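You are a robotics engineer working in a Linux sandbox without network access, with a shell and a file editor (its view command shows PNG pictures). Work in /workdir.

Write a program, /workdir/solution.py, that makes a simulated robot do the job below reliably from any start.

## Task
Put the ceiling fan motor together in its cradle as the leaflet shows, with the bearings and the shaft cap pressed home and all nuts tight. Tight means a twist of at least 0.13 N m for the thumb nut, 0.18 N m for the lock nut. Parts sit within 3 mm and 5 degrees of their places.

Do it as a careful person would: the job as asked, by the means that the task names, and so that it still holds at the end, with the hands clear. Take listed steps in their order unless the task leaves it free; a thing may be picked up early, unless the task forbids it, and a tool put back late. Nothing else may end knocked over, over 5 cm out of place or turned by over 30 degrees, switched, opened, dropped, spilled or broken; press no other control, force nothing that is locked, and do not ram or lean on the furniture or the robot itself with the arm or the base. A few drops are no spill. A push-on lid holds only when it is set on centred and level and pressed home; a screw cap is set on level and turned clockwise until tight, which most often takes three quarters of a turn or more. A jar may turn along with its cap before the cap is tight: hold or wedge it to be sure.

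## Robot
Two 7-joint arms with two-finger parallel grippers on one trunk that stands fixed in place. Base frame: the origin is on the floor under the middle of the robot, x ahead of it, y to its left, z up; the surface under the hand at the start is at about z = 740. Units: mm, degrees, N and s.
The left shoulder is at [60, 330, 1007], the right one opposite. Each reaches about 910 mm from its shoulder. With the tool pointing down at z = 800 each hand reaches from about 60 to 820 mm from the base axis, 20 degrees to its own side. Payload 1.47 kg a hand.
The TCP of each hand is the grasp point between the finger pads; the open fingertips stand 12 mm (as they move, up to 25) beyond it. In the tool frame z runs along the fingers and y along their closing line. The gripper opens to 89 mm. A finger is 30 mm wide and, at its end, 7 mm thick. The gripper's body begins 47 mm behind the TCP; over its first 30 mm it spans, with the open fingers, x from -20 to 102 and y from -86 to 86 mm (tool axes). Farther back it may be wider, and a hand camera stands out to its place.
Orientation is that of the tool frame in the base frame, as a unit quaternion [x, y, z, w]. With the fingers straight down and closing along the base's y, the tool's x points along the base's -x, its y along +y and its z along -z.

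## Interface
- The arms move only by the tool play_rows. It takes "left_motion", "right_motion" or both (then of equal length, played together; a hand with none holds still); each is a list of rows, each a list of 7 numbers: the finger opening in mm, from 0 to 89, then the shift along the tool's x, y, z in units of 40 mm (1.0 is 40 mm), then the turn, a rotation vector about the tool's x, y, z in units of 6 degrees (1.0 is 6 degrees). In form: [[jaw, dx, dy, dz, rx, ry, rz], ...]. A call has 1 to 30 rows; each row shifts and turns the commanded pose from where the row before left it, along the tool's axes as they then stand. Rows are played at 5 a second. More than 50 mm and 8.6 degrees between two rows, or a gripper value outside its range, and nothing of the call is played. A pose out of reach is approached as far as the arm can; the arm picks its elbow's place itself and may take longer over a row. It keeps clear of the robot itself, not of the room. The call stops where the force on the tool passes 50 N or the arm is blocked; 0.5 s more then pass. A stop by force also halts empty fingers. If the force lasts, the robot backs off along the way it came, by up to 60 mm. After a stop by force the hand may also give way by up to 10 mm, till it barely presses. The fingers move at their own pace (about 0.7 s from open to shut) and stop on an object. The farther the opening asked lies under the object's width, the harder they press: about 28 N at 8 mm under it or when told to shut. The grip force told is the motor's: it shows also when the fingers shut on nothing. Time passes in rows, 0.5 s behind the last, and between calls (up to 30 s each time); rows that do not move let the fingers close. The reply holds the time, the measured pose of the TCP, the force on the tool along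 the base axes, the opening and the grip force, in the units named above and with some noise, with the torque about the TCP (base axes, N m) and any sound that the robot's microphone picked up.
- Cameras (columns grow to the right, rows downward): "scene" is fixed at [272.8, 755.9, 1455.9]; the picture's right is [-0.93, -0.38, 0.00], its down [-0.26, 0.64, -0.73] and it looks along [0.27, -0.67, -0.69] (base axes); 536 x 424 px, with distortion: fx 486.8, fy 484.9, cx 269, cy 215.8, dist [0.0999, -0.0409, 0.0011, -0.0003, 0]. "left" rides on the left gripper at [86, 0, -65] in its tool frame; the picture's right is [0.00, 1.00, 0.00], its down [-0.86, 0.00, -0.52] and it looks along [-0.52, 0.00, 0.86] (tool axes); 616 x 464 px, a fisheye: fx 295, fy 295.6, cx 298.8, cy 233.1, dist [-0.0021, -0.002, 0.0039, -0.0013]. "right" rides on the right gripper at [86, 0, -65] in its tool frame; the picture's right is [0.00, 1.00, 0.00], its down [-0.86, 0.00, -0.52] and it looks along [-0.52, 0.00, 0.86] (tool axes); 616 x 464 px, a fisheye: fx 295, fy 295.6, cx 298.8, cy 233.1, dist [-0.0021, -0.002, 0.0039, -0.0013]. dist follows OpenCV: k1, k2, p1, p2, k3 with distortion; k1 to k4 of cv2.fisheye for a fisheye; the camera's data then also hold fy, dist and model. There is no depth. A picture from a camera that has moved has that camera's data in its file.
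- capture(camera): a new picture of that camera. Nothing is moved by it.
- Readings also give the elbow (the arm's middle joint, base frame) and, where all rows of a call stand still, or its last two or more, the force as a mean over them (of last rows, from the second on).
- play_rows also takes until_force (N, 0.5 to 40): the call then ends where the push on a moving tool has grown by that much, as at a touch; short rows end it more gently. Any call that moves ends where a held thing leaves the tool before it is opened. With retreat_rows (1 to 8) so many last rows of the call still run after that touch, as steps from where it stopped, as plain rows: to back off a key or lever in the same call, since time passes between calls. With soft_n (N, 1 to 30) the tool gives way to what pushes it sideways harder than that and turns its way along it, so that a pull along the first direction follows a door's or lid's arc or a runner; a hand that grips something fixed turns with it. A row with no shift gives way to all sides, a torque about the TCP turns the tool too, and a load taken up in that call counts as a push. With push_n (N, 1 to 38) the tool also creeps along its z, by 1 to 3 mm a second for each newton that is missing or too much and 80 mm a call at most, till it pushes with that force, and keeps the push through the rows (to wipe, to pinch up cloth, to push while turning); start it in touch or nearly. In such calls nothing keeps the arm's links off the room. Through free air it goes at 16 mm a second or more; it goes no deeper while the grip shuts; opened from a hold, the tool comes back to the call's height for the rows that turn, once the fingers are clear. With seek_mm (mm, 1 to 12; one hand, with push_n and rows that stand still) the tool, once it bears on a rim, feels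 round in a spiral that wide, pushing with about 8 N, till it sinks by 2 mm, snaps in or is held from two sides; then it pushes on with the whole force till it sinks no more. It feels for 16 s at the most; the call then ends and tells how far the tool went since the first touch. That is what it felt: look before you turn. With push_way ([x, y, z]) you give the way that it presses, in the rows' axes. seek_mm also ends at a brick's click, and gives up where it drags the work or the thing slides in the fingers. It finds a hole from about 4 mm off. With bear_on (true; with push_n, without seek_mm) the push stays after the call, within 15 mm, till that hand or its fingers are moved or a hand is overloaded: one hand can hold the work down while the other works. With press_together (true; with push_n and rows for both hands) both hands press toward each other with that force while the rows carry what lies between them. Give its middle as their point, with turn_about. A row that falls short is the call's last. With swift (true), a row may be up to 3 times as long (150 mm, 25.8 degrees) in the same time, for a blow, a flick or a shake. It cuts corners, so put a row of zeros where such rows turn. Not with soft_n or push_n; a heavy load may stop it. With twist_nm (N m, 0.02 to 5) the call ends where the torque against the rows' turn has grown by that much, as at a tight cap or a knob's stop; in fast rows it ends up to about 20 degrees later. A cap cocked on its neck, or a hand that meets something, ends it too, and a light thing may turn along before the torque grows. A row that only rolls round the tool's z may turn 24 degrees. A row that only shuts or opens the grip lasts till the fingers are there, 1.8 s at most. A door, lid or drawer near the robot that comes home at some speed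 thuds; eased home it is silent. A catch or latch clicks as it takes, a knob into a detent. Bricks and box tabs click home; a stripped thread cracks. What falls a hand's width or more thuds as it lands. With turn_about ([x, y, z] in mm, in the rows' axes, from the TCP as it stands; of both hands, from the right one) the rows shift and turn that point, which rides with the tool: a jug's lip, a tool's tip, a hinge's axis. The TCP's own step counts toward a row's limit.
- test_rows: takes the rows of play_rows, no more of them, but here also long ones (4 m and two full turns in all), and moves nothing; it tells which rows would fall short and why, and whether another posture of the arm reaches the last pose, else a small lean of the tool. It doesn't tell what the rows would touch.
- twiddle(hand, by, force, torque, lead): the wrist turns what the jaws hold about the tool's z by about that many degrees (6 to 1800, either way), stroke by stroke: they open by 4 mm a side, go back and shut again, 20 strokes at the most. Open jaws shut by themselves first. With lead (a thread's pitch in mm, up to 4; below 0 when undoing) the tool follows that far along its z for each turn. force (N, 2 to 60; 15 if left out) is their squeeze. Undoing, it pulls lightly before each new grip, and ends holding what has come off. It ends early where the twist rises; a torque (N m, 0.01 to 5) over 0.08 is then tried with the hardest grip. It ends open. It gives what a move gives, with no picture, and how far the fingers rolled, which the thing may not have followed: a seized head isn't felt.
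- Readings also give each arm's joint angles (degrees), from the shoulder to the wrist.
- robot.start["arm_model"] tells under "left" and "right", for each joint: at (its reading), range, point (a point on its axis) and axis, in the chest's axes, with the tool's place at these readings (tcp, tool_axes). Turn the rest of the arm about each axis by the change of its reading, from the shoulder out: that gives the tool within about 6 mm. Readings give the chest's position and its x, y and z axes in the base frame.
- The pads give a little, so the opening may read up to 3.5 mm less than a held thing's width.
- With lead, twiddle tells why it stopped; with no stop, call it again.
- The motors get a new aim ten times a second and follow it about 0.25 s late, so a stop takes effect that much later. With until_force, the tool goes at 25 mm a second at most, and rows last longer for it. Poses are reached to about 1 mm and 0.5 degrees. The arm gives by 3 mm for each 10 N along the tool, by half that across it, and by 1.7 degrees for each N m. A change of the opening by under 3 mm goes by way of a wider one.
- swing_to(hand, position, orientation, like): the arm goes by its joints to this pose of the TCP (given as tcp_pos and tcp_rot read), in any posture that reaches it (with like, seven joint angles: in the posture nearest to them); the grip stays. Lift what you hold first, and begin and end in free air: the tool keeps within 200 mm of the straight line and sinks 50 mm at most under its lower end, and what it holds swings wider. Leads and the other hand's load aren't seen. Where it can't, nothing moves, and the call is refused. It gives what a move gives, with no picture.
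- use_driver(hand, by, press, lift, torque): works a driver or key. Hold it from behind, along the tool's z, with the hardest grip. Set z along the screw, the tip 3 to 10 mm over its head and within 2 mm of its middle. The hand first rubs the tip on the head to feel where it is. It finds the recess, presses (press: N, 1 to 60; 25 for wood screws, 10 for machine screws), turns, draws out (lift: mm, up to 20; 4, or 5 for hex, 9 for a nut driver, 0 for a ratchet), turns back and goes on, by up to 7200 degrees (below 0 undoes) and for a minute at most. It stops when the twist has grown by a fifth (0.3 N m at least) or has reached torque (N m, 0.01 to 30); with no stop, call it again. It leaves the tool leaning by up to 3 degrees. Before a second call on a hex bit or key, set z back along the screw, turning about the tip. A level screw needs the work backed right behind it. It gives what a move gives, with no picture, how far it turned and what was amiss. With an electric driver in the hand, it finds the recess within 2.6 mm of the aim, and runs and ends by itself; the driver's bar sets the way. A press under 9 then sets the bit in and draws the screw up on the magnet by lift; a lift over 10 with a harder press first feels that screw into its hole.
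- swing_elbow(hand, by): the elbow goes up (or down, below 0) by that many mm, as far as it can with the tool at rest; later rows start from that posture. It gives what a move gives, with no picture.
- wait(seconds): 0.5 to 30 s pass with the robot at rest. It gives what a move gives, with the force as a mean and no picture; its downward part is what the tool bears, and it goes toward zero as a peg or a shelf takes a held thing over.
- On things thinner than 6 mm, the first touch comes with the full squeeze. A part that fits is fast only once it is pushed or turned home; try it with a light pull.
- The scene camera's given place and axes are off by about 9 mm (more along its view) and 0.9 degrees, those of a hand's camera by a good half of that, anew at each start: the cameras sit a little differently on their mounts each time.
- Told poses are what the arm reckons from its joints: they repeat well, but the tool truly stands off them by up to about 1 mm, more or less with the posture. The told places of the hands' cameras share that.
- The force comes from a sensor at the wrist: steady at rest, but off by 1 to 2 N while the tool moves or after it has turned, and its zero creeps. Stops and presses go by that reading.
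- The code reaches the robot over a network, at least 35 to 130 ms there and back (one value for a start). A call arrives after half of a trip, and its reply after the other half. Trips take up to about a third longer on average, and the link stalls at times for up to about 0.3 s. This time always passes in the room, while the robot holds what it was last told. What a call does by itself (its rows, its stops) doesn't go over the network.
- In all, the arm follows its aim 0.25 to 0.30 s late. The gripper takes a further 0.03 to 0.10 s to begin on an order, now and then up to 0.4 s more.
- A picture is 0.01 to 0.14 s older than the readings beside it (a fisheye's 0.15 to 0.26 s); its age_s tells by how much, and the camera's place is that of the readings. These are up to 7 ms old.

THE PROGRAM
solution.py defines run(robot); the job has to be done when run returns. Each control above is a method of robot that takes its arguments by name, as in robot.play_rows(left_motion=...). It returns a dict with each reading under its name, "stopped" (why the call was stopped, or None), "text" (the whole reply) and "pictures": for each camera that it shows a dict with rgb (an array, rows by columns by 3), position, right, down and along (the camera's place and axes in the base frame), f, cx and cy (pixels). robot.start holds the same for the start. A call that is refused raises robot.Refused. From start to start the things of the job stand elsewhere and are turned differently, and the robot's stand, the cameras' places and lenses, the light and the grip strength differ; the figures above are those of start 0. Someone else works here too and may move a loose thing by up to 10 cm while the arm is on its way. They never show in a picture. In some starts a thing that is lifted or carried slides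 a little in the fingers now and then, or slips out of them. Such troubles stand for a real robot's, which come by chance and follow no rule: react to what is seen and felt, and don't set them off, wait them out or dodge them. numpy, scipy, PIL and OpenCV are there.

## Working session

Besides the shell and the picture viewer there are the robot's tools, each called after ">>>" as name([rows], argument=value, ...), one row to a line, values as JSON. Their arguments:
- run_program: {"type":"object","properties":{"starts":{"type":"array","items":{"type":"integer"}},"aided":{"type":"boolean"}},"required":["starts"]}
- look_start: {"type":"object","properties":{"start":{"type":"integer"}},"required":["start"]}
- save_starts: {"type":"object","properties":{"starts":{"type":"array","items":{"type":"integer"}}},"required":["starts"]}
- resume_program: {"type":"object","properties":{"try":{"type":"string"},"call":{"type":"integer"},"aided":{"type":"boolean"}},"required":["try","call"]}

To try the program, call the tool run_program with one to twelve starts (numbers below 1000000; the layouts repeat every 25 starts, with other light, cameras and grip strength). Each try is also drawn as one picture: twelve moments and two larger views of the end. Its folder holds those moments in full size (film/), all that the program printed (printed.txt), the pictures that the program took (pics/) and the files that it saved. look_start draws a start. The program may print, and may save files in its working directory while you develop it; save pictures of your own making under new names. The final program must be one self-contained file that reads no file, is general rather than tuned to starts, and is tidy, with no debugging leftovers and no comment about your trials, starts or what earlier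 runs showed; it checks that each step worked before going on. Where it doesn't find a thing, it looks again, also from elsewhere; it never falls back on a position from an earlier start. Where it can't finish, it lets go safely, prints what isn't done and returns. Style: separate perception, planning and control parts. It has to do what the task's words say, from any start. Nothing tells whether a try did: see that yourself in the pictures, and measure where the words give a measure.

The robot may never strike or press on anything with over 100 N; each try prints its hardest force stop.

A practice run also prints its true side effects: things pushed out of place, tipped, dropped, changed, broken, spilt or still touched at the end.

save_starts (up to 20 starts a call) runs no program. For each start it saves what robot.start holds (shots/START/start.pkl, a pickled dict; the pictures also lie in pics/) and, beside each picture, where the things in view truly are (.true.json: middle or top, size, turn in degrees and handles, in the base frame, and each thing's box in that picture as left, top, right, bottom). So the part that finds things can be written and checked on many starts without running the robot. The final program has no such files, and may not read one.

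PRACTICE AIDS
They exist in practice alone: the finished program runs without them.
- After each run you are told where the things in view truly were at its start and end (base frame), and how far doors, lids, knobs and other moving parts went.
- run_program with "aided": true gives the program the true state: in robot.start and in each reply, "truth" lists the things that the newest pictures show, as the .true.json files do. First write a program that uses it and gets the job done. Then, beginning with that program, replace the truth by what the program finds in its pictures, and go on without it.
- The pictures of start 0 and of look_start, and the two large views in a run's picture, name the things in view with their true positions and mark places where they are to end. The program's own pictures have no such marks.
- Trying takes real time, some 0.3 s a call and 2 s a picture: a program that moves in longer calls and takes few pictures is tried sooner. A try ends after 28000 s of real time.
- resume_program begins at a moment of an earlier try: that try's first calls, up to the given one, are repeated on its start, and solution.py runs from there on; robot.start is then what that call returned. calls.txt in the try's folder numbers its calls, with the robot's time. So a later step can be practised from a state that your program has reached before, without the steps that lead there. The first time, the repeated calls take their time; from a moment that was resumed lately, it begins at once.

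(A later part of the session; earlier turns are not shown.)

>>> run_program(starts=[606,608,609,611,614,618,619,620,622,624], aided=true)

```text
start 606: the program ran to its end; ended at 1830 s after 1107 calls; force stops 0; side effects: none; picture: runs/031_start606/film.png
truly, at the start (base frame, mm): rotor ring middle [818.0, 399.0, 748.0], turned 102.0 degrees; wound fan stator middle [654.0, 336.0, 815.0], turned -176.0 degrees; top cover middle [468.0, 271.0, 760.0], turned 36.0 degrees; capacitor carrier middle [570.0, -85.0, 748.0], turned -87.0 degrees; round capacitor middle [372.0, -97.0, 762.0], turned 178.0 degrees; terminal block middle [713.0, 27.0, 752.0], turned 55.0 degrees; canopy middle [611.0, -236.0, 774.0], turned -94.0 degrees; thumb nut middle [489.0, -270.0, 752.0], turned -129.0 degrees; thumb nut middle [712.0, -331.0, 752.0], turned -23.0 degrees; thumb nut middle [305.0, -195.0, 752.0], turned -131.0 degrees; red bearing middle [472.0, 134.0, 745.0], turned 86.0 degrees; blue bearing middle [461.0, 61.0, 745.0], turned 36.0 degrees; lock nut middle [408.0, -144.0, 747.0], turned -176.0 degrees; shaft cap middle [404.0, 15.0, 747.0], turned -178.0 degrees; bottom cover middle [591.0, 70.0, 771.0], turned -90.0 degrees; wooden stator ring middle [717.0, 195.0, 750.0], turned -90.0 degrees
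truly, at the end (base frame, mm): top cover middle [573.0, 72.0, 798.0], turned 82.0 degrees; capacitor carrier middle [582.0, 70.0, 831.0], turned -89.0 degrees; canopy middle [582.0, 71.0, 860.0], turned -62.0 degrees; thumb nut middle [543.0, 8.0, 795.0], turned -102.0 degrees; thumb nut middle [548.0, 136.0, 795.0], turned 6.0 degrees; thumb nut middle [656.0, 68.0, 795.0], turned -88.0 degrees; shaft cap middle [582.0, 70.0, 902.0], turned -161.0 degrees; black knob nut middle [502.0, -520.0, 858.0], turned -90.0 degrees; bearing bridge middle [502.0, -560.0, 837.0], turned -90.0 degrees; black knob nut middle [502.0, -600.0, 858.0], turned -90.0 degrees; new armature middle [502.0, -560.0, 807.0], turned -90.0 degrees; mixer motor frame middle [502.0, -560.0, 802.0], turned -90.0 degrees; ring nut middle [577.0, 500.0, 747.0], turned -90.0 degrees; nylon spacer middle [507.0, 505.0, 746.0], turned -90.0 degrees; clamp disc middle [537.0, 595.0, 747.0], turned -90.0 degrees; scrap tray middle [667.0, -415.0, 755.0], turned -90.0 degrees
top cover: the top cover is not where it was

start 608: the program ran to its end; ended at 1764 s after 1080 calls; force stops 0; side effects: none; picture: runs/031_start608/film.png
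truly, at the start (base frame, mm): rotor ring middle [787.0, 457.0, 748.0], turned 65.0 degrees; wound fan stator middle [729.0, 219.0, 825.0], turned -93.0 degrees; top cover middle [550.0, 404.0, 760.0], turned 64.0 degrees; capacitor carrier middle [679.0, -38.0, 748.0], turned -80.0 degrees; round capacitor middle [801.0, -220.0, 762.0], turned -158.0 degrees; terminal block middle [447.0, 167.0, 752.0], turned -31.0 degrees; canopy middle [631.0, -233.0, 774.0], turned 166.0 degrees; thumb nut middle [425.0, -31.0, 752.0], turned 100.0 degrees; thumb nut middle [524.0, -109.0, 752.0], turned 16.0 degrees; thumb nut middle [363.0, -261.0, 752.0], turned 139.0 degrees; red bearing middle [556.0, 266.0, 745.0], turned 57.0 degrees; blue bearing middle [640.0, 246.0, 745.0], turned -26.0 degrees; lock nut middle [386.0, 171.0, 747.0], turned 87.0 degrees; shaft cap middle [446.0, -85.0, 747.0], turned 6.0 degrees; bottom cover middle [591.0, 120.0, 771.0], turned -90.0 degrees; black knob nut middle [502.0, -470.0, 858.0], turned -90.0 degrees
truly, at the end (base frame, mm): top cover middle [577.0, 128.0, 798.0], turned 29.0 degrees; capacitor carrier middle [582.0, 120.0, 831.0], turned -89.0 degrees; canopy middle [583.0, 119.0, 860.0], turned -161.0 degrees; thumb nut middle [656.0, 118.0, 795.0], turned 97.0 degrees; thumb nut middle [547.0, 184.0, 795.0], turned 15.0 degrees; thumb nut middle [544.0, 56.0, 795.0], turned 147.0 degrees; shaft cap middle [582.0, 119.0, 902.0], turned 41.0 degrees; black knob nut middle [502.0, -470.0, 858.0], turned -90.0 degrees; black knob nut middle [502.0, -550.0, 858.0], turned -90.0 degrees; bearing bridge middle [502.0, -510.0, 837.0], turned -90.0 degrees; new armature middle [502.0, -510.0, 807.0], turned -90.0 degrees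; mixer motor frame middle [502.0, -510.0, 802.0], turned -90.0 degrees; ring nut middle [577.0, 550.0, 747.0], turned -90.0 degrees; nylon spacer middle [507.0, 555.0, 746.0], turned -90.0 degrees; burnt armature middle [662.0, -660.0, 803.0], turned -90.0 degrees; clamp disc middle [537.0, 645.0, 747.0], turned -90.0 degrees

start 609: the program ran to its end; ended at 1640 s after 1021 calls; force stops 0; side effects: none; picture: runs/031_start609/film.png
truly, at the start (base frame, mm): rotor ring middle [802.0, 339.0, 748.0], turned 166.0 degrees; wound fan stator middle [721.0, 173.0, 825.0], turned -84.0 degrees; top cover middle [405.0, 184.0, 760.0], turned -87.0 degrees; capacitor carrier middle [670.0, -154.0, 748.0], turned -148.0 degrees; round capacitor middle [690.0, -284.0, 762.0], turned -91.0 degrees; terminal block middle [392.0, -82.0, 752.0], turned 89.0 degrees; canopy middle [567.0, -312.0, 774.0], turned -87.0 degrees; thumb nut middle [457.0, -146.0, 752.0], turned -156.0 degrees; thumb nut middle [486.0, -381.0, 752.0], turned 103.0 degrees; thumb nut middle [740.0, -256.0, 752.0], turned -92.0 degrees; red bearing middle [741.0, -12.0, 745.0], turned -173.0 degrees; blue bearing middle [480.0, -86.0, 745.0], turned -74.0 degrees; lock nut middle [385.0, -125.0, 747.0], turned 107.0 degrees; shaft cap middle [780.0, -338.0, 747.0], turned -140.0 degrees; bottom cover middle [591.0, 20.0, 771.0], turned -90.0 degrees; black knob nut middle [502.0, -570.0, 858.0], turned -90.0 degrees
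truly, at the end (base frame, mm): wound fan stator middle [583.0, 20.0, 829.0], turned -101.0 degrees; top cover middle [593.0, 21.0, 798.0], turned -91.0 degrees; capacitor carrier middle [583.0, 20.0, 831.0], turned -90.0 degrees; round capacitor middle [584.0, -9.0, 848.0], turned -61.0 degrees; terminal block middle [583.0, 49.0, 838.0], turned 89.0 degrees; canopy middle [584.0, 20.0, 860.0], turned -57.0 degrees; thumb nut middle [547.0, 85.0, 795.0], turned -170.0 degrees; thumb nut middle [544.0, -43.0, 795.0], turned 107.0 degrees; thumb nut middle [657.0, 18.0, 795.0], turned -93.0 degrees; lock nut middle [583.0, 20.0, 846.0], turned 69.0 degrees; shaft cap middle [583.0, 20.0, 902.0], turned -108.0 degrees; black knob nut middle [502.0, -570.0, 858.0], turned -90.0 degrees; bearing bridge middle [502.0, -610.0, 837.0], turned -90.0 degrees; black knob nut middle [502.0, -650.0, 858.0], turned -90.0 degrees; new armature middle [502.0, -610.0, 807.0], turned -90.0 degrees; mixer motor frame middle [502.0, -610.0, 802.0], turned -90.0 degrees

start 611: the program ran to its end; ended at 1715 s after 1042 calls; force stops 0; side effects: none; picture: runs/031_start611/film.png
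truly, at the start (base frame, mm): rotor ring middle [764.0, 294.0, 748.0], turned 118.0 degrees; wound fan stator middle [724.0, 130.0, 825.0], turned -82.0 degrees; top cover middle [340.0, 111.0, 760.0], turned 75.0 degrees; capacitor carrier middle [579.0, -188.0, 748.0], turned -96.0 degrees; round capacitor middle [752.0, -120.0, 762.0], turned -150.0 degrees; terminal block middle [499.0, -365.0, 752.0], turned 135.0 degrees; canopy middle [590.0, -334.0, 774.0], turned -92.0 degrees; thumb nut middle [638.0, -429.0, 752.0], turned -129.0 degrees; thumb nut middle [408.0, -438.0, 752.0], turned 154.0 degrees; thumb nut middle [681.0, -148.0, 752.0], turned -20.0 degrees; red bearing middle [573.0, 182.0, 745.0], turned -81.0 degrees; blue bearing middle [399.0, -116.0, 745.0], turned 3.0 degrees; lock nut middle [719.0, -268.0, 747.0], turned -159.0 degrees; shaft cap middle [796.0, -288.0, 747.0], turned 24.0 degrees; bottom cover middle [591.0, -30.0, 771.0], turned -90.0 degrees; black knob nut middle [502.0, -620.0, 858.0], turned -90.0 degrees
truly, at the end (base frame, mm): wound fan stator middle [582.0, -31.0, 829.0], turned -97.0 degrees; top cover middle [577.0, -23.0, 798.0], turned 30.0 degrees; capacitor carrier middle [583.0, -30.0, 831.0], turned -90.0 degrees; round capacitor middle [582.0, -59.0, 848.0], turned -105.0 degrees; canopy middle [583.0, -30.0, 860.0], turned -62.0 degrees; thumb nut middle [545.0, -95.0, 795.0], turned -63.0 degrees; thumb nut middle [545.0, 33.0, 795.0], turned -170.0 degrees; thumb nut middle [656.0, -31.0, 795.0], turned -30.0 degrees; shaft cap middle [582.0, -31.0, 902.0], turned 40.0 degrees; black knob nut middle [502.0, -620.0, 858.0], turned -90.0 degrees; bearing bridge middle [502.0, -660.0, 837.0], turned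 -90.0 degrees; clamp disc middle [537.0, 495.0, 747.0], turned -90.0 degrees; black knob nut middle [502.0, -700.0, 858.0], turned -90.0 degrees; nylon spacer middle [507.0, 405.0, 746.0], turned -90.0 degrees; ring nut middle [577.0, 400.0, 747.0], turned -90.0 degrees; stator hub middle [607.0, 630.0, 800.0], turned -90.0 degrees

start 614: the program ran to its end; ended at 1740 s after 1058 calls; force stops 0; side effects: none; picture: runs/031_start614/film.png
truly, at the start (base frame, mm): rotor ring middle [691.0, 470.0, 748.0], turned 155.0 degrees; wound fan stator middle [721.0, 217.0, 825.0], turned -90.0 degrees; top cover middle [373.0, 303.0, 760.0], turned 105.0 degrees; capacitor carrier middle [613.0, -65.0, 748.0], turned -146.0 degrees; round capacitor middle [722.0, 10.0, 762.0], turned 43.0 degrees; terminal block middle [401.0, -36.0, 752.0], turned 88.0 degrees; canopy middle [590.0, -207.0, 774.0], turned 176.0 degrees; thumb nut middle [457.0, -62.0, 752.0], turned 166.0 degrees; thumb nut middle [369.0, -241.0, 752.0], turned -13.0 degrees; thumb nut middle [585.0, 241.0, 752.0], turned 169.0 degrees; red bearing middle [640.0, 319.0, 745.0], turned -136.0 degrees; blue bearing middle [729.0, 103.0, 745.0], turned 55.0 degrees; lock nut middle [473.0, -188.0, 747.0], turned -10.0 degrees; shaft cap middle [483.0, 133.0, 747.0], turned -165.0 degrees; bottom cover middle [591.0, 120.0, 771.0], turned -90.0 degrees; black knob nut middle [502.0, -470.0, 858.0], turned -90.0 degrees
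truly, at the end (base frame, mm): wound fan stator middle [583.0, 119.0, 829.0], turned -104.0 degrees; top cover middle [578.0, 112.0, 798.0], turned 146.0 degrees; capacitor carrier middle [583.0, 119.0, 831.0], turned -88.0 degrees; round capacitor middle [585.0, 90.0, 848.0], turned 15.0 degrees; canopy middle [583.0, 120.0, 860.0], turned -151.0 degrees; thumb nut middle [541.0, 58.0, 795.0], turned 117.0 degrees; thumb nut middle [656.0, 114.0, 795.0], turned -34.0 degrees; thumb nut middle [550.0, 186.0, 795.0], turned 142.0 degrees; lock nut middle [583.0, 119.0, 846.0], turned -27.0 degrees; shaft cap middle [583.0, 119.0, 902.0], turned -160.0 degrees; black knob nut middle [502.0, -470.0, 858.0], turned -90.0 degrees; black knob nut middle [502.0, -550.0, 858.0], turned -90.0 degrees; bearing bridge middle [502.0, -510.0, 837.0], turned -90.0 degrees; new armature middle [502.0, -510.0, 807.0], turned -90.0 degrees; mixer motor frame middle [502.0, -510.0, 802.0], turned -90.0 degrees; ring nut middle [577.0, 550.0, 747.0], turned -90.0 degrees

start 618: the program ran to its end; ended at 1996 s after 1226 calls; force stops 0; side effects: none; picture: runs/031_start618/film.png
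truly, at the start (base frame, mm): rotor ring middle [712.0, 440.0, 748.0], turned -76.0 degrees; wound fan stator middle [688.0, 277.0, 825.0], turned -90.0 degrees; top cover middle [449.0, 329.0, 760.0], turned 109.0 degrees; capacitor carrier middle [373.0, -75.0, 748.0], turned -6.0 degrees; round capacitor middle [608.0, -34.0, 762.0], turned -143.0 degrees; terminal block middle [725.0, -75.0, 752.0], turned -91.0 degrees; canopy middle [684.0, -162.0, 774.0], turned -91.0 degrees; thumb nut middle [476.0, 173.0, 752.0], turned -33.0 degrees; thumb nut middle [507.0, 5.0, 752.0], turned 18.0 degrees; thumb nut middle [481.0, 85.0, 752.0], turned 103.0 degrees; red bearing middle [455.0, 38.0, 745.0], turned 1.0 degrees; blue bearing middle [750.0, 36.0, 745.0], turned 18.0 degrees; lock nut middle [534.0, -106.0, 747.0], turned -116.0 degrees; shaft cap middle [699.0, 183.0, 747.0], turned -78.0 degrees; bottom cover middle [591.0, 120.0, 771.0], turned -90.0 degrees; wooden stator ring middle [688.0, 277.0, 750.0], turned -90.0 degrees
truly, at the end (base frame, mm): top cover middle [578.0, 128.0, 798.0], turned 29.0 degrees; capacitor carrier middle [583.0, 120.0, 831.0], turned -89.0 degrees; canopy middle [582.0, 119.0, 860.0], turned -65.0 degrees; thumb nut middle [656.0, 117.0, 795.0], turned -67.0 degrees; thumb nut middle [547.0, 184.0, 795.0], turned 41.0 degrees; thumb nut middle [543.0, 56.0, 795.0], turned 76.0 degrees; shaft cap middle [582.0, 119.0, 902.0], turned -78.0 degrees; black knob nut middle [502.0, -470.0, 858.0], turned -90.0 degrees; black knob nut middle [502.0, -550.0, 858.0], turned -90.0 degrees; bearing bridge middle [502.0, -510.0, 837.0], turned -90.0 degrees; new armature middle [502.0, -510.0, 807.0], turned -90.0 degrees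; mixer motor frame middle [502.0, -510.0, 802.0], turned -90.0 degrees; ring nut middle [577.0, 550.0, 747.0], turned -90.0 degrees; nylon spacer middle [507.0, 555.0, 746.0], turned -90.0 degrees; burnt armature middle [662.0, -660.0, 803.0], turned -90.0 degrees; clamp disc middle [537.0, 645.0, 747.0], turned -90.0 degrees
blue bearing: the part slipped out of the fingers
carrier: the part slipped out of the fingers
carrier: the left arm fell short by 27 mm: out of reach

start 619: the program ran to its end; ended at 1986 s after 1158 calls; force stops 0; side effects: none; picture: runs/031_start619/film.png
truly, at the start (base frame, mm): rotor ring middle [669.0, 277.0, 748.0], turned -89.0 degrees; wound fan stator middle [717.0, 95.0, 825.0], turned -90.0 degrees; top cover middle [471.0, 149.0, 760.0], turned -106.0 degrees; capacitor carrier middle [383.0, -323.0, 748.0], turned -152.0 degrees; round capacitor middle [723.0, -275.0, 762.0], turned 59.0 degrees; terminal block middle [438.0, -34.0, 752.0], turned -173.0 degrees; canopy middle [533.0, -336.0, 774.0], turned 102.0 degrees; thumb nut middle [624.0, -253.0, 752.0], turned 6.0 degrees; thumb nut middle [717.0, -43.0, 752.0], turned 66.0 degrees; thumb nut middle [613.0, -186.0, 752.0], turned 23.0 degrees; red bearing middle [614.0, 157.0, 745.0], turned 37.0 degrees; blue bearing middle [738.0, -186.0, 745.0], turned 31.0 degrees; lock nut middle [816.0, -285.0, 747.0], turned 63.0 degrees; shaft cap middle [383.0, -183.0, 747.0], turned 81.0 degrees; bottom cover middle [591.0, -30.0, 771.0], turned -90.0 degrees; black knob nut middle [502.0, -620.0, 858.0], turned -90.0 degrees
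truly, at the end (base frame, mm): wound fan stator middle [582.0, -30.0, 829.0], turned -106.0 degrees; top cover middle [592.0, -31.0, 798.0], turned -90.0 degrees; capacitor carrier middle [582.0, -30.0, 831.0], turned -91.0 degrees; canopy middle [583.0, -30.0, 860.0], turned 132.0 degrees; thumb nut middle [545.0, 33.0, 795.0], turned 7.0 degrees; thumb nut middle [545.0, -95.0, 795.0], turned 34.0 degrees; thumb nut middle [656.0, -30.0, 795.0], turned 8.0 degrees; shaft cap middle [582.0, -30.0, 902.0], turned 84.0 degrees; black knob nut middle [502.0, -620.0, 858.0], turned -90.0 degrees; bearing bridge middle [502.0, -660.0, 837.0], turned -90.0 degrees; clamp disc middle [537.0, 495.0, 747.0], turned -90.0 degrees; black knob nut middle [502.0, -700.0, 858.0], turned -90.0 degrees; nylon spacer middle [507.0, 405.0, 746.0], turned -90.0 degrees; ring nut middle [577.0, 400.0, 747.0], turned -90.0 degrees; stator hub middle [607.0, 630.0, 800.0], turned -90.0 degrees; new armature middle [502.0, -660.0, 807.0], turned -90.0 degrees
top cover: the part slipped out of the fingers
shaft cap: the part slipped out of the fingers

start 620: the program ran to its end; ended at 2414 s after 1486 calls; force stops 0; side effects: none; picture: runs/031_start620/film.png
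truly, at the start (base frame, mm): rotor ring middle [733.0, 414.0, 748.0], turned -179.0 degrees; wound fan stator middle [660.0, 240.0, 825.0], turned -77.0 degrees; top cover middle [450.0, 281.0, 760.0], turned -59.0 degrees; capacitor carrier middle [606.0, -138.0, 748.0], turned -93.0 degrees; round capacitor middle [831.0, -222.0, 762.0], turned 38.0 degrees; terminal block middle [370.0, -96.0, 752.0], turned 167.0 degrees; canopy middle [466.0, -320.0, 774.0], turned 82.0 degrees; thumb nut middle [381.0, -50.0, 752.0], turned -28.0 degrees; thumb nut middle [671.0, -313.0, 752.0], turned 38.0 degrees; thumb nut middle [689.0, -106.0, 752.0], turned 69.0 degrees; red bearing middle [729.0, -32.0, 745.0], turned 1.0 degrees; blue bearing middle [460.0, -9.0, 745.0], turned 59.0 degrees; lock nut middle [703.0, -173.0, 747.0], turned 77.0 degrees; shaft cap middle [507.0, -83.0, 747.0], turned -67.0 degrees; bottom cover middle [591.0, 70.0, 771.0], turned -90.0 degrees; black knob nut middle [502.0, -520.0, 858.0], turned -90.0 degrees
truly, at the end (base frame, mm): wound fan stator middle [582.0, 71.0, 829.0], turned -95.0 degrees; top cover middle [592.0, 70.0, 798.0], turned -92.0 degrees; capacitor carrier middle [583.0, 70.0, 831.0], turned -91.0 degrees; round capacitor middle [583.0, 42.0, 848.0], turned 33.0 degrees; terminal block middle [583.0, 100.0, 838.0], turned 89.0 degrees; canopy middle [583.0, 71.0, 860.0], turned 112.0 degrees; thumb nut middle [656.0, 68.0, 795.0], turned -16.0 degrees; thumb nut middle [543.0, 8.0, 795.0], turned 6.0 degrees; thumb nut middle [548.0, 136.0, 795.0], turned -49.0 degrees; lock nut middle [582.0, 71.0, 846.0], turned 60.0 degrees; shaft cap middle [582.0, 70.0, 902.0], turned -53.0 degrees; black knob nut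 middle [502.0, -520.0, 858.0], turned -90.0 degrees; bearing bridge middle [502.0, -560.0, 837.0], turned -90.0 degrees; black knob nut middle [502.0, -600.0, 858.0], turned -90.0 degrees; new armature middle [502.0, -560.0, 807.0], turned -90.0 degrees; mixer motor frame middle [502.0, -560.0, 802.0], turned -90.0 degrees
red bearing: the red bearing is not between the fingers
top cover: the part slipped out of the fingers
thumb nut: the part slipped out of the fingers
capacitor: the part slipped out of the fingers

start 622: the program ran to its end; ended at 1650 s after 1014 calls; force stops 0; side effects: none; picture: runs/031_start622/film.png
truly, at the start (base frame, mm): rotor ring middle [712.0, 268.0, 748.0], turned 180.0 degrees; wound fan stator middle [702.0, 126.0, 825.0], turned -88.0 degrees; top cover middle [514.0, 174.0, 760.0], turned 113.0 degrees; capacitor carrier middle [460.0, -211.0, 748.0], turned 80.0 degrees; round capacitor middle [442.0, -2.0, 762.0], turned -180.0 degrees; terminal block middle [633.0, -178.0, 752.0], turned 120.0 degrees; canopy middle [540.0, -347.0, 774.0], turned -172.0 degrees; thumb nut middle [610.0, -234.0, 752.0], turned -19.0 degrees; thumb nut middle [343.0, -309.0, 752.0], turned -112.0 degrees; thumb nut middle [479.0, 46.0, 752.0], turned -133.0 degrees; red bearing middle [712.0, -83.0, 745.0], turned 50.0 degrees; blue bearing middle [733.0, -161.0, 745.0], turned 31.0 degrees; lock nut middle [404.0, -385.0, 747.0], turned 11.0 degrees; shaft cap middle [709.0, -356.0, 747.0], turned 96.0 degrees; bottom cover middle [591.0, -30.0, 771.0], turned -90.0 degrees; wooden stator ring middle [702.0, 126.0, 750.0], turned -88.0 degrees
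truly, at the end (base frame, mm): wound fan stator middle [583.0, -30.0, 829.0], turned -102.0 degrees; top cover middle [578.0, -38.0, 798.0], turned 149.0 degrees; capacitor carrier middle [583.0, -30.0, 831.0], turned -89.0 degrees; terminal block middle [583.0, -1.0, 838.0], turned 91.0 degrees; canopy middle [583.0, -30.0, 860.0], turned -141.0 degrees; thumb nut middle [546.0, 34.0, 795.0], turned -30.0 degrees; thumb nut middle [656.0, -32.0, 795.0], turned -116.0 degrees; thumb nut middle [544.0, -94.0, 795.0], turned -162.0 degrees; lock nut middle [583.0, -30.0, 846.0], turned 42.0 degrees; shaft cap middle [583.0, -30.0, 902.0], turned 128.0 degrees; black knob nut middle [502.0, -620.0, 858.0], turned -90.0 degrees; bearing bridge middle [502.0, -660.0, 837.0], turned -90.0 degrees; clamp disc middle [537.0, 495.0, 747.0], turned -90.0 degrees; black knob nut middle [502.0, -700.0, 858.0], turned -90.0 degrees; nylon spacer middle [507.0, 405.0, 746.0], turned -90.0 degrees; ring nut middle [577.0, 400.0, 747.0], turned -90.0 degrees

start 624: the program ran to its end; ended at 1880 s after 1101 calls; force stops 0; side effects: none; picture: runs/031_start624/film.png
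truly, at the start (base frame, mm): rotor ring middle [746.0, 346.0, 748.0], turned 88.0 degrees; wound fan stator middle [764.0, 202.0, 825.0], turned -90.0 degrees; top cover middle [533.0, 201.0, 760.0], turned 178.0 degrees; capacitor carrier middle [425.0, 28.0, 748.0], turned -139.0 degrees; round capacitor middle [734.0, -263.0, 762.0], turned 99.0 degrees; terminal block middle [723.0, -143.0, 752.0], turned -150.0 degrees; canopy middle [623.0, -209.0, 774.0], turned -67.0 degrees; thumb nut middle [807.0, 97.0, 752.0], turned -50.0 degrees; thumb nut middle [443.0, -74.0, 752.0], turned 150.0 degrees; thumb nut middle [442.0, -122.0, 752.0], turned 178.0 degrees; red bearing middle [606.0, 344.0, 745.0], turned -147.0 degrees; blue bearing middle [655.0, 220.0, 745.0], turned -99.0 degrees; lock nut middle [569.0, -364.0, 747.0], turned -156.0 degrees; shaft cap middle [775.0, -147.0, 747.0], turned 45.0 degrees; bottom cover middle [641.0, 20.0, 771.0], turned -90.0 degrees; nylon spacer middle [557.0, 455.0, 746.0], turned -90.0 degrees
truly, at the end (base frame, mm): wound fan stator middle [632.0, 20.0, 829.0], turned -108.0 degrees; top cover middle [627.0, 12.0, 798.0], turned 147.0 degrees; capacitor carrier middle [632.0, 19.0, 831.0], turned -90.0 degrees; round capacitor middle [632.0, -9.0, 848.0], turned 128.0 degrees; terminal block middle [631.0, 48.0, 838.0], turned -90.0 degrees; canopy middle [632.0, 20.0, 860.0], turned -50.0 degrees; thumb nut middle [591.0, -43.0, 795.0], turned -100.0 degrees; thumb nut middle [706.0, 16.0, 795.0], turned 169.0 degrees; thumb nut middle [598.0, 85.0, 795.0], turned 155.0 degrees; lock nut middle [632.0, 19.0, 846.0], turned -171.0 degrees; shaft cap middle [632.0, 19.0, 902.0], turned 61.0 degrees; black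 knob nut middle [552.0, -570.0, 858.0], turned -90.0 degrees; bearing bridge middle [552.0, -610.0, 837.0], turned -90.0 degrees; black knob nut middle [552.0, -650.0, 858.0], turned -90.0 degrees; new armature middle [552.0, -610.0, 807.0], turned -90.0 degrees; mixer motor frame middle [552.0, -610.0, 802.0], turned -90.0 degrees
rotor ring: the rotor ring is not between the fingers
```

```bash
cd /workdir; for d in runs/031_*; do echo "== $d snaps: $(grep -c 'snap' $d/log.txt) torque: $(grep -c 'rose to the torque' $d/log.txt) $(grep '=== STEP 0' $d/log.txt | awk '{print $NF}') $(grep '=== END' $d/log.txt | cut -d' ' -f4-)"; grep -n '!!!' $d/log.txt | cut -c1-150; done; ls runs/031_start606; cat runs/031_start606/printed.txt; for d in runs/031_*; do awk '/=== STEP/{s=$5} /snap/{a=a" "s} /pop|crack|thud/{b=b" "s} END{print FILENAME, "snap:",a," other:",b}' $d/log.txt; done
```

```text
== runs/031_start606 snaps: 3 torque: 8 22:13:07 END cpu 167 23:18:43
229: 278  414.5 !!! top cover: the top cover is not where it was
== runs/031_start608 snaps: 3 torque: 10 22:13:19 END cpu 104 23:22:38
== runs/031_start609 snaps: 3 torque: 8 22:12:53 END cpu 106 23:20:38
== runs/031_start611 snaps: 3 torque: 9 22:12:26 END cpu 102 23:22:34
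== runs/031_start614 snaps: 3 torque: 8 22:13:05 END cpu 107 23:22:28
== runs/031_start618 snaps: 3 torque: 8 22:12:51 END cpu 199 23:31:07
194: 241  349.7 !!! blue bearing: the part slipped out of the fingers
690: 787 1261.8 !!! carrier: the part slipped out of the fingers
770: 889 1449.4 !!! carrier: the left arm fell short by 27 mm: out of reach
== runs/031_start619 snaps: 3 torque: 8 22:12:47 END cpu 172 23:31:25
233: 284  440.0 !!! top cover: the part slipped out of the fingers
920:1049 1829.3 !!! shaft cap: the part slipped out of the fingers
== runs/031_start620 snaps: 3 torque: 8 22:13:17 END cpu 243 23:41:39
52:  82  159.5 !!! red bearing: the red bearing is not between the fingers
309: 380  582.1 !!! top cover: the part slipped out of the fingers
525: 629 1034.3 !!! thumb nut: the part slipped out of the fingers
1073:1241 2083.0 !!! capacitor: the part slipped out of the fingers
== runs/031_start622 snaps: 3 torque: 8 22:12:13 END cpu 109 23:18:20
== runs/031_start624 snaps: 3 torque: 8 22:13:12 END cpu 126 23:26:53
109: 144  240.8 !!! rotor ring: the rotor ring is not between the fingers
calls.txt
film
film.png
log.txt
looks.pkl
pics
printed.txt
solution.py
state0.pkl
state1.pkl
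state10.pkl
state11.pkl
state12.pkl
state13.pkl
state2.pkl
state3.pkl
state4.pkl
state5.pkl
state6.pkl
state7.pkl
state8.pkl
state9.pkl
top cover: the top cover is not where it was
runs/031_start606/log.txt snap:  0 3 13  other: 
runs/031_start608/log.txt snap:  0 3 13  other: 
runs/031_start609/log.txt snap:  0 3 13  other: 
runs/031_start611/log.txt snap:  0 3 13  other: 
runs/031_start614/log.txt snap:  0 3 13  other: 
runs/031_start618/log.txt snap:  0 3 13  other: 
runs/031_start619/log.txt snap:  0 3 13  other: 
runs/031_start620/log.txt snap:  0 3 13  other: 
runs/031_start622/log.txt snap:  0 3 13  other: 
runs/031_start624/log.txt snap:  0 3 13  other: 
```

View /workdir/runs/031_start620/film.png

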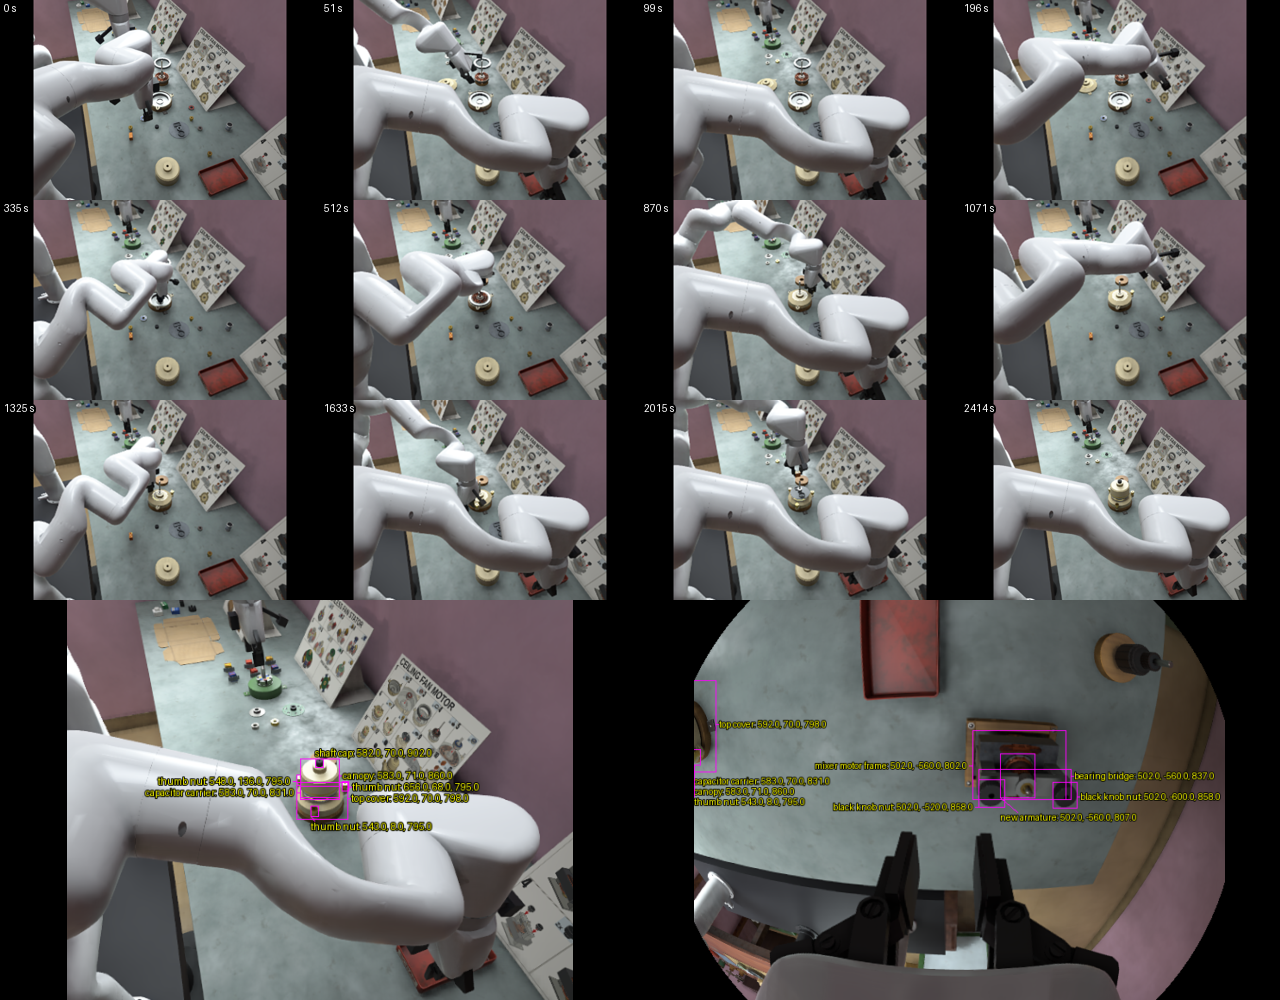

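```bash
cd /workdir; f(){ sed -n "$2,$3p" runs/031_start$1/log.txt | grep -v ' \. . follow\| \. . swing' | cut -c1-210; echo; }; f 620 44 75; f 624 100 130; f 606 225 262
```

```text
  74  150.9 recognise red bearing [74] was (728.8 -31.3 740.0 y0.0 t0.0) now (729.6 -30.5 740.0 y0.0 t0.0) m0.70 TRUE(729.0 -32.0 740..750 y1 t0)
  76  153.6   . r settle 2  730.3 -29.7 795.1 y-135.0 l15 o47.7 F [-2.3  0.1 -3.4]  
  77  154.6   . r settle 2  729.4 -30.8 795.8 y-135.2 l15 o47.7 F [-1.8  0.4 -3.5]  
  78  155.6   . r settle 2  729.4 -30.8 795.7 y-135.2 l15 o47.7 F [-2.1  0.2 -3.4]  
  79  156.6   . r settle 2  729.6 -29.7 796.0 y-135.0 l15 o47.7 F [-2.1 -0.1 -3.6]  
  80  158.4   . r touch 6 {'until_force': 5} 730.0 -30.1 773.1 y-135.2 l15 o47.7 F [-0.3  0.3  0.3]  
  82  159.5 recognise red bearing [82] was (729.6 -30.5 740.0 y0.0 t0.0) now (730.8 -33.2 740.0 y0.0 t0.0) m0.01 TRUE(740.0 24.0 740..750 y1 t0)
  82  159.5 !!! red bearing: the red bearing is not between the fingers
  82  159.5 # withdraw 
  85  166.3 # search 
 113  204.1 find_parts rotor ring 732,414 m0.82; red bearing 740,25 m0.66; shaft cap 507,-83 m0.66; top cover 441,277 m0.64; lock nut 704,-172 m0.61; canopy 466,-320 m0.61; blue bearing 460,-9 m0.60; carrier 60
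 113  204.1 spots_like [742.  26. 748.] [ 739. -376.  748.] [688. 227. 784.] [ 598. -376.  748.] [670. 212. 784.]
 113  204.1 # examine red bearing [740.   24.8 745. ]
 116  227.6   . l open 2  704.3 -2.8 803.4 y155.8 l15 o89.0 F [-0.4  1.   1.3]  

 136  231.7 recognise rotor ring [136] was (746.0 345.9 740.0 y0.0 t0.0) now (746.2 345.3 740.0 y0.0 t0.0) m0.59 TRUE(746.0 346.0 740..756 y88 t0)
 138  234.5   . l settle 2  732.1 397.8 793.0 y-164.6 l0 o30.8 F [ 0.1  0.5 -0.3]  
 139  235.6   . l settle 2  733.1 396.3 793.4 y-164.6 l0 o30.8 F [0.3 0.8 0. ]  
 140  236.6   . l settle 2  732.0 396.6 793.1 y-164.6 l0 o30.8 F [0.1 0.3 0.3]  
 141  237.7   . l settle 2  732.1 397.5 793.2 y-164.6 l0 o30.8 F [ 0.   0.4 -0.4]  
 142  239.5   . l touch 6 {'until_force': 5} 733.0 396.5 770.8 y-165.1 l0 o30.8 F [-0.2  0.   0.2]  
 144  240.8 recognise rotor ring [144] was (746.2 345.3 740.0 y0.0 t0.0) now (746.0 343.5 740.0 y0.0 t0.0) m0.00 TRUE(817.0 406.0 740..756 y90 t0)
 144  240.8 !!! rotor ring: the rotor ring is not between the fingers
 144  240.8 # withdraw 
 147  246.1 # search 
 175  284.7 find_parts rotor ring 818,405 m0.82; shaft cap 776,-147 m0.70; blue bearing 655,220 m0.66; lock nut 569,-364 m0.62; canopy 624,-208 m0.61; carrier 425,28 m0.52; top cover 533,209 m0.51; terminal blo
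 175  284.7 spots_like [817. 401. 757.] [748. 338. 748.] [760. 371. 811.] [790. 308. 757.] [769. 332. 811.]
 175  284.7 # examine rotor ring [818.1 405.  748. ]

 274  409.9   . l open 2  580.1 75.6 972.9 y119.5 l38 o58.8 F [ 0.1  0.  -0.3]  
 278  414.5 recognise top cover [278] was (473.6 262.9 740.0 y5.5 t0.0) now (471.7 259.7 740.0 y48.0 t0.0) m0.01 TRUE(441.7 305.4 740..780 y127 t0)
 278  414.5 !!! top cover: the top cover is not where it was
 278  414.5 # withdraw 
 281  420.1 # search 
 309  456.8 find_parts shaft cap 403,15 m0.60; canopy 611,-236 m0.59; lock nut 408,-144 m0.55; top cover 441,304 m0.55; thumb nut 306,-195 m0.47; thumb nut 490,-270 m0.43; carrier 570,-85 m0.41; terminal block 
 309  456.8 spots_like [460. 293. 748.] [442. 293. 748.] [496. 308. 748.] [406. 347. 748.] [451. 353. 829.]
 309  456.8 # examine top cover [441.  304.5 760. ]
 311  475.9   . l open 2  503.3 232.1 950.3 y130.8 l0 o88.8 F [ 0.5  0.  -0.6]  
 315  481.7   . l open 2  300.8 182.3 913.2 y-139.0 l45 o88.8 F [ 0.1  0.4 -0.5]  
 319  489.2   . l open 2  318.6 444.8 912.8 y131.4 l45 o88.8 F [-0.1  0.3 -0.5]  
 323  495.6   . l open 2  513.4 368.9 950.4 y-139.0 l0 o88.8 F [ 0.8  0.2 -0.5]  
 325  496.7 spots_like [442.  302.5 775. ] [454.  269.5 766. ] [496.  242.5 829. ] [382.  371.5 829. ] [574.  170.5 820. ]
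 325  496.7 lying_at top cover [313, 317, 321, 325] at [442.  302.5 775. ]: (440.9 304.3 740.0 y-113.2 t0.0) centre [440.9 304.3 760. ] m0.67 TRUE(441.7 305.4 740..780 y127 t0)
 328  535.4   . l open 2  535.4 480.1 1010.0 y-179.9 l0 o60.1 F [ 0.7 -0.4 -0.4]  
```

```bash
cd /workdir; sed -n "685,775p" runs/031_start618/log.txt | cut -c1-190 | grep -v swing | awk 'NR<8 || NR>50 || !/follow/'
```

```text
 782 1255.4   . l settle 2  374.3 -75.3 773.4 y174.0 l0 o37.2 F [ 0.1 -0.1  0.1]  
 783 1256.8   . l open 2  374.3 -75.3 773.4 y174.0 l0 o20.8 F [-0.1  0.1  0. ]  
 785 1257.9 grip_seen carrier [785] was (374.5 -75.7 740.6 y174.6 t0.0) now (374.4 -75.8 740.6 y174.6 t0.3) s0.54 TRUE(373.0 -75.0 740..756 y174 t0)
 786 1259.5   . l follow 4  375.1 -76.0 793.6 y174.0 l0 o20.8 F [ 0.2 -0.1 -0.2] J40,23,12 
 787 1261.8   . l follow 20  448.1 -8.0 818.1 y145.2 l0 o0.0 F [0.8 0.2 0.9] J26,20,15 stopped in row 8 (left hand): the held thing left the tool
 787 1261.8 !!! carrier: the part slipped out of the fingers
 787 1261.8 # withdraw 
 788 1263.0   . l open 2  445.8 -8.3 815.9 y145.1 l0 o8.0 F [-0.1 -0.2  0.2]  
 791 1269.8 # search 
 819 1307.3 find_parts shaft cap 700,182 m0.65; canopy 684,-163 m0.61; carrier 391,-61 m0.52; lock nut 534,-106 m0.49; capacitor 608,-33 m0.47; terminal block 726,-75 m0.44
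 819 1307.3 spots_like [391. -58. 748.] [397. -22. 775.] [439. -34. 784.] [436.  23. 802.] [475.   5. 802.]
 819 1307.3 # examine carrier [390.5 -60.8 748. ]
 822 1323.3   . r open 2  464.0 -119.2 886.3 y-140.8 l0 o88.8 F [ 0.  -0.8  0. ]  
 828 1331.0   . r open 2  332.7 -134.0 887.0 y128.9 l0 o88.8 F [ 0.2 -0.7  0.2]  
 834 1339.6   . r open 2  231.6 -125.4 886.7 y-96.2 l0 o88.8 F [ 0.1 -0.7  0.1]  
 840 1346.0   . r open 2  387.1 1.6 886.6 y-95.6 l0 o88.8 F [-0.2 -0.4  0.1]  
 842 1347.1 spots_like [390.5 -60.8 748. ] [ 354.5 -102.8  748. ] [402.5  -3.8 802. ] [ 402.5 -114.8  748. ] [405.5  -0.8 748. ]
 842 1347.1 lying_at carrier [824, 830, 836, 842] at [390.5 -60.8 748. ]: (390.3 -61.3 740.0 y168.4 t0.0) centre [390.3 -61.3 748. ] m0.61 TRUE(390.0 -61.0 740..756 y168 t0)
 846 1385.3   . l open 2  534.9 479.8 1010.0 y179.8 l0 o37.2 F [ 0.  -0.1  0. ]  
 854 1395.8 sharpen top cover [850, 853] was (583.9 119.0 778.0 y-1.1 t0.0) now (583.9 119.5 778.6 y-2.6 t0.0) s0.73 TRUE(582.6 119.7 778..818 y119 t0)
 854 1395.8 stator_seen (583.9 119.5 754.6 y-15.1 t0.4) tip [583.  119.2 904.6] s0.61 TRUE(582.0 119.0 754..904 y-106 t0)
 854 1395.8 # pick carrier left lean 40 cost 4.0 (390.3 -61.3 740.0 y168.4 t0.0)
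 855 1397.1   . l open 2  583.9 127.6 952.6 y90.1 l40 o37.2 F [-1.6  0.6  0.9]  
 856 1401.0   . l follow 12  382.2 -59.2 850.9 y168.4 l40 o37.2 F [-1.4  0.4 -0.9] J-44,-38,107 
 857 1402.0   . l follow 2  381.6 -59.4 834.3 y168.4 l40 o37.2 F [-1.2  0.2 -0.7] J-47,-39,111 
 859 1403.1 recognise carrier [859] was (390.3 -61.3 740.0 y168.4 t0.0) now (390.7 -61.2 740.0 y167.8 t0.0) m0.58 TRUE(390.0 -61.0 740..756 y168 t0)
 860 1405.1   . l follow 4  381.2 -59.6 799.2 y167.9 l40 o37.2 F [-1.4  0.3 -0.6] J-56,-40,121 
 861 1406.1   . l settle 2  382.4 -59.3 799.2 y167.9 l40 o37.2 F [-1.3  0.4 -0.3]  
 862 1407.9   . l touch 6 {'until_force': 5} 382.4 -60.0 777.5 y167.9 l40 o37.2 F [-0.1  0.  -0.2]  
 864 1409.0 sharpen carrier [859, 864] was (390.7 -61.2 740.0 y167.8 t0.0) now (390.7 -61.2 740.6 y166.8 t0.0) s0.52 TRUE(390.0 -61.0 740..756 y168 t0)
 865 1410.5   . l settle 2  382.4 -58.5 775.0 y166.8 l40 o37.2 F [-0.1  0.  -0.3]  
 866 1411.7   . l settle 2  382.4 -58.7 775.1 y166.8 l40 o37.2 F [-0.2  0.1  0. ]  
 867 1412.7   . l settle 2  382.6 -59.7 774.0 y166.8 l40 o37.2 F [-0.1 -0.1 -0.4]  
 868 1413.7   . l settle 2  382.7 -59.6 775.1 y166.8 l40 o37.2 F [-0.2  0.1 -0.3]  
 869 1415.1   . l open 2  382.0 -59.0 775.3 y166.8 l40 o20.8 F [0.1 0.1 0.1]  
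 871 1416.2 grip_seen carrier [871] was (391.1 -61.6 740.6 y166.7 t0.0) now (391.2 -61.7 740.3 y166.7 t0.0) s0.43 TRUE(391.0 -61.0 740..756 y168 t0)
 872 1417.9   . l follow 4  382.1 -59.1 795.2 y166.8 l40 o20.8 F [-0.1  0.2 -1. ] J-58,-40,123 
 873 1422.5   . l follow 19  584.3 127.0 953.2 y90.0 l40 o20.8 F [-0.1  0.5  1.1] J-159,-50,144 
 875 1423.6 grip_seen carrier [875] was (583.9 117.5 918.4 y90.2 t0.8) now (584.9 118.2 918.2 y90.2 t1.4) s0.48 TRUE(584.0 118.0 917..935 y91 t1)
 875 1423.6 # lower (583.0 119.2 910.6 y90.0 t0.0) .. (583.9 119.5 819.6 y90.0 t0.0) stop 829.6, tool-foot 35.0
 876 1424.9   . l follow 2  582.5 128.6 952.6 y89.6 l41 o20.8 F [-0.2 -0.1  1.1] J-159,-50,145 
 877 1425.9   . l touch 2 {'until_force': 4} 582.6 128.6 945.4 y90.3 l41 o20.8 F [-0.1  0.  -0.3]  
 878 1428.1   . l touch 8 {'until_force': 4} 582.5 128.3 931.2 y90.0 l41 o20.8 F [ 0.1  0.1 -0.1]  
 879 1431.5   . l touch 14 {'until_force': 4} 582.7 128.2 904.0 y90.1 l41 o20.8 F [-0.1 -0.1 -0.3]  
 880 1435.0   . l touch 14 {'until_force': 4} 583.0 128.3 875.1 y90.2 l42 o20.8 F [-0.1  0.3 -0.5]  
 881 1438.0   . l touch 11 {'until_force': 4} 583.0 128.5 858.1 y90.0 l41 o20.8 F [-1.1 -0.1  0.1]  stopped in row 11 (left hand): the force on the tool changed by as much as was asked
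 882 1440.2   . l press 8 {'push_n': 5} 583.1 128.4 858.1 y89.9 l41 o20.8 F [-1.6  0.   5. ]  
 883 1441.1   . l ease_off 1  583.0 128.4 858.1 y89.9 l41 o20.8 F [-0.7 -0.2  0.3]  
 884 1442.7   . l open 2  584.0 128.6 858.2 y89.9 l41 o30.0 F [-0.2 -0.2  0.1]  
 885 1444.7   . l follow 7  583.4 129.1 946.8 y89.9 l41 o30.0 F [-0.3 -0.3  0. ] J-158,-52,141 
 886 1446.3   . l follow 4  553.9 199.5 947.2 y89.9 l41 o30.0 F [-0.4  0.1  0.3] J-160,-45,139 
 889 1449.4   . l follow 6  621.8 178.1 947.3 y89.8 l41 o30.0 F [-0.2 -0.2  0. ] J-174,-69,143 left hand out of reach, approached as far as the arm can: row 5 (row 5: joint 1, 6 at its end (
 889 1449.4 !!! carrier: the left arm fell short by 27 mm: out of reach
 889 1449.4 # withdraw 
 890 1453.2   . l follow 14  534.4 480.4 1010.0 y-179.8 l0 o30.0 F [ 1.6 -0.7 -1.1] J-171,-51,112 
 891 1459.8 === STEP 9 lock nut cpu 183 mem 305 23:06:03
 892 1462.3   . l open 2  534.8 479.9 1009.9 y180.0 l0 o39.3 F [ 1.5 -0.5 -0.8]  
```

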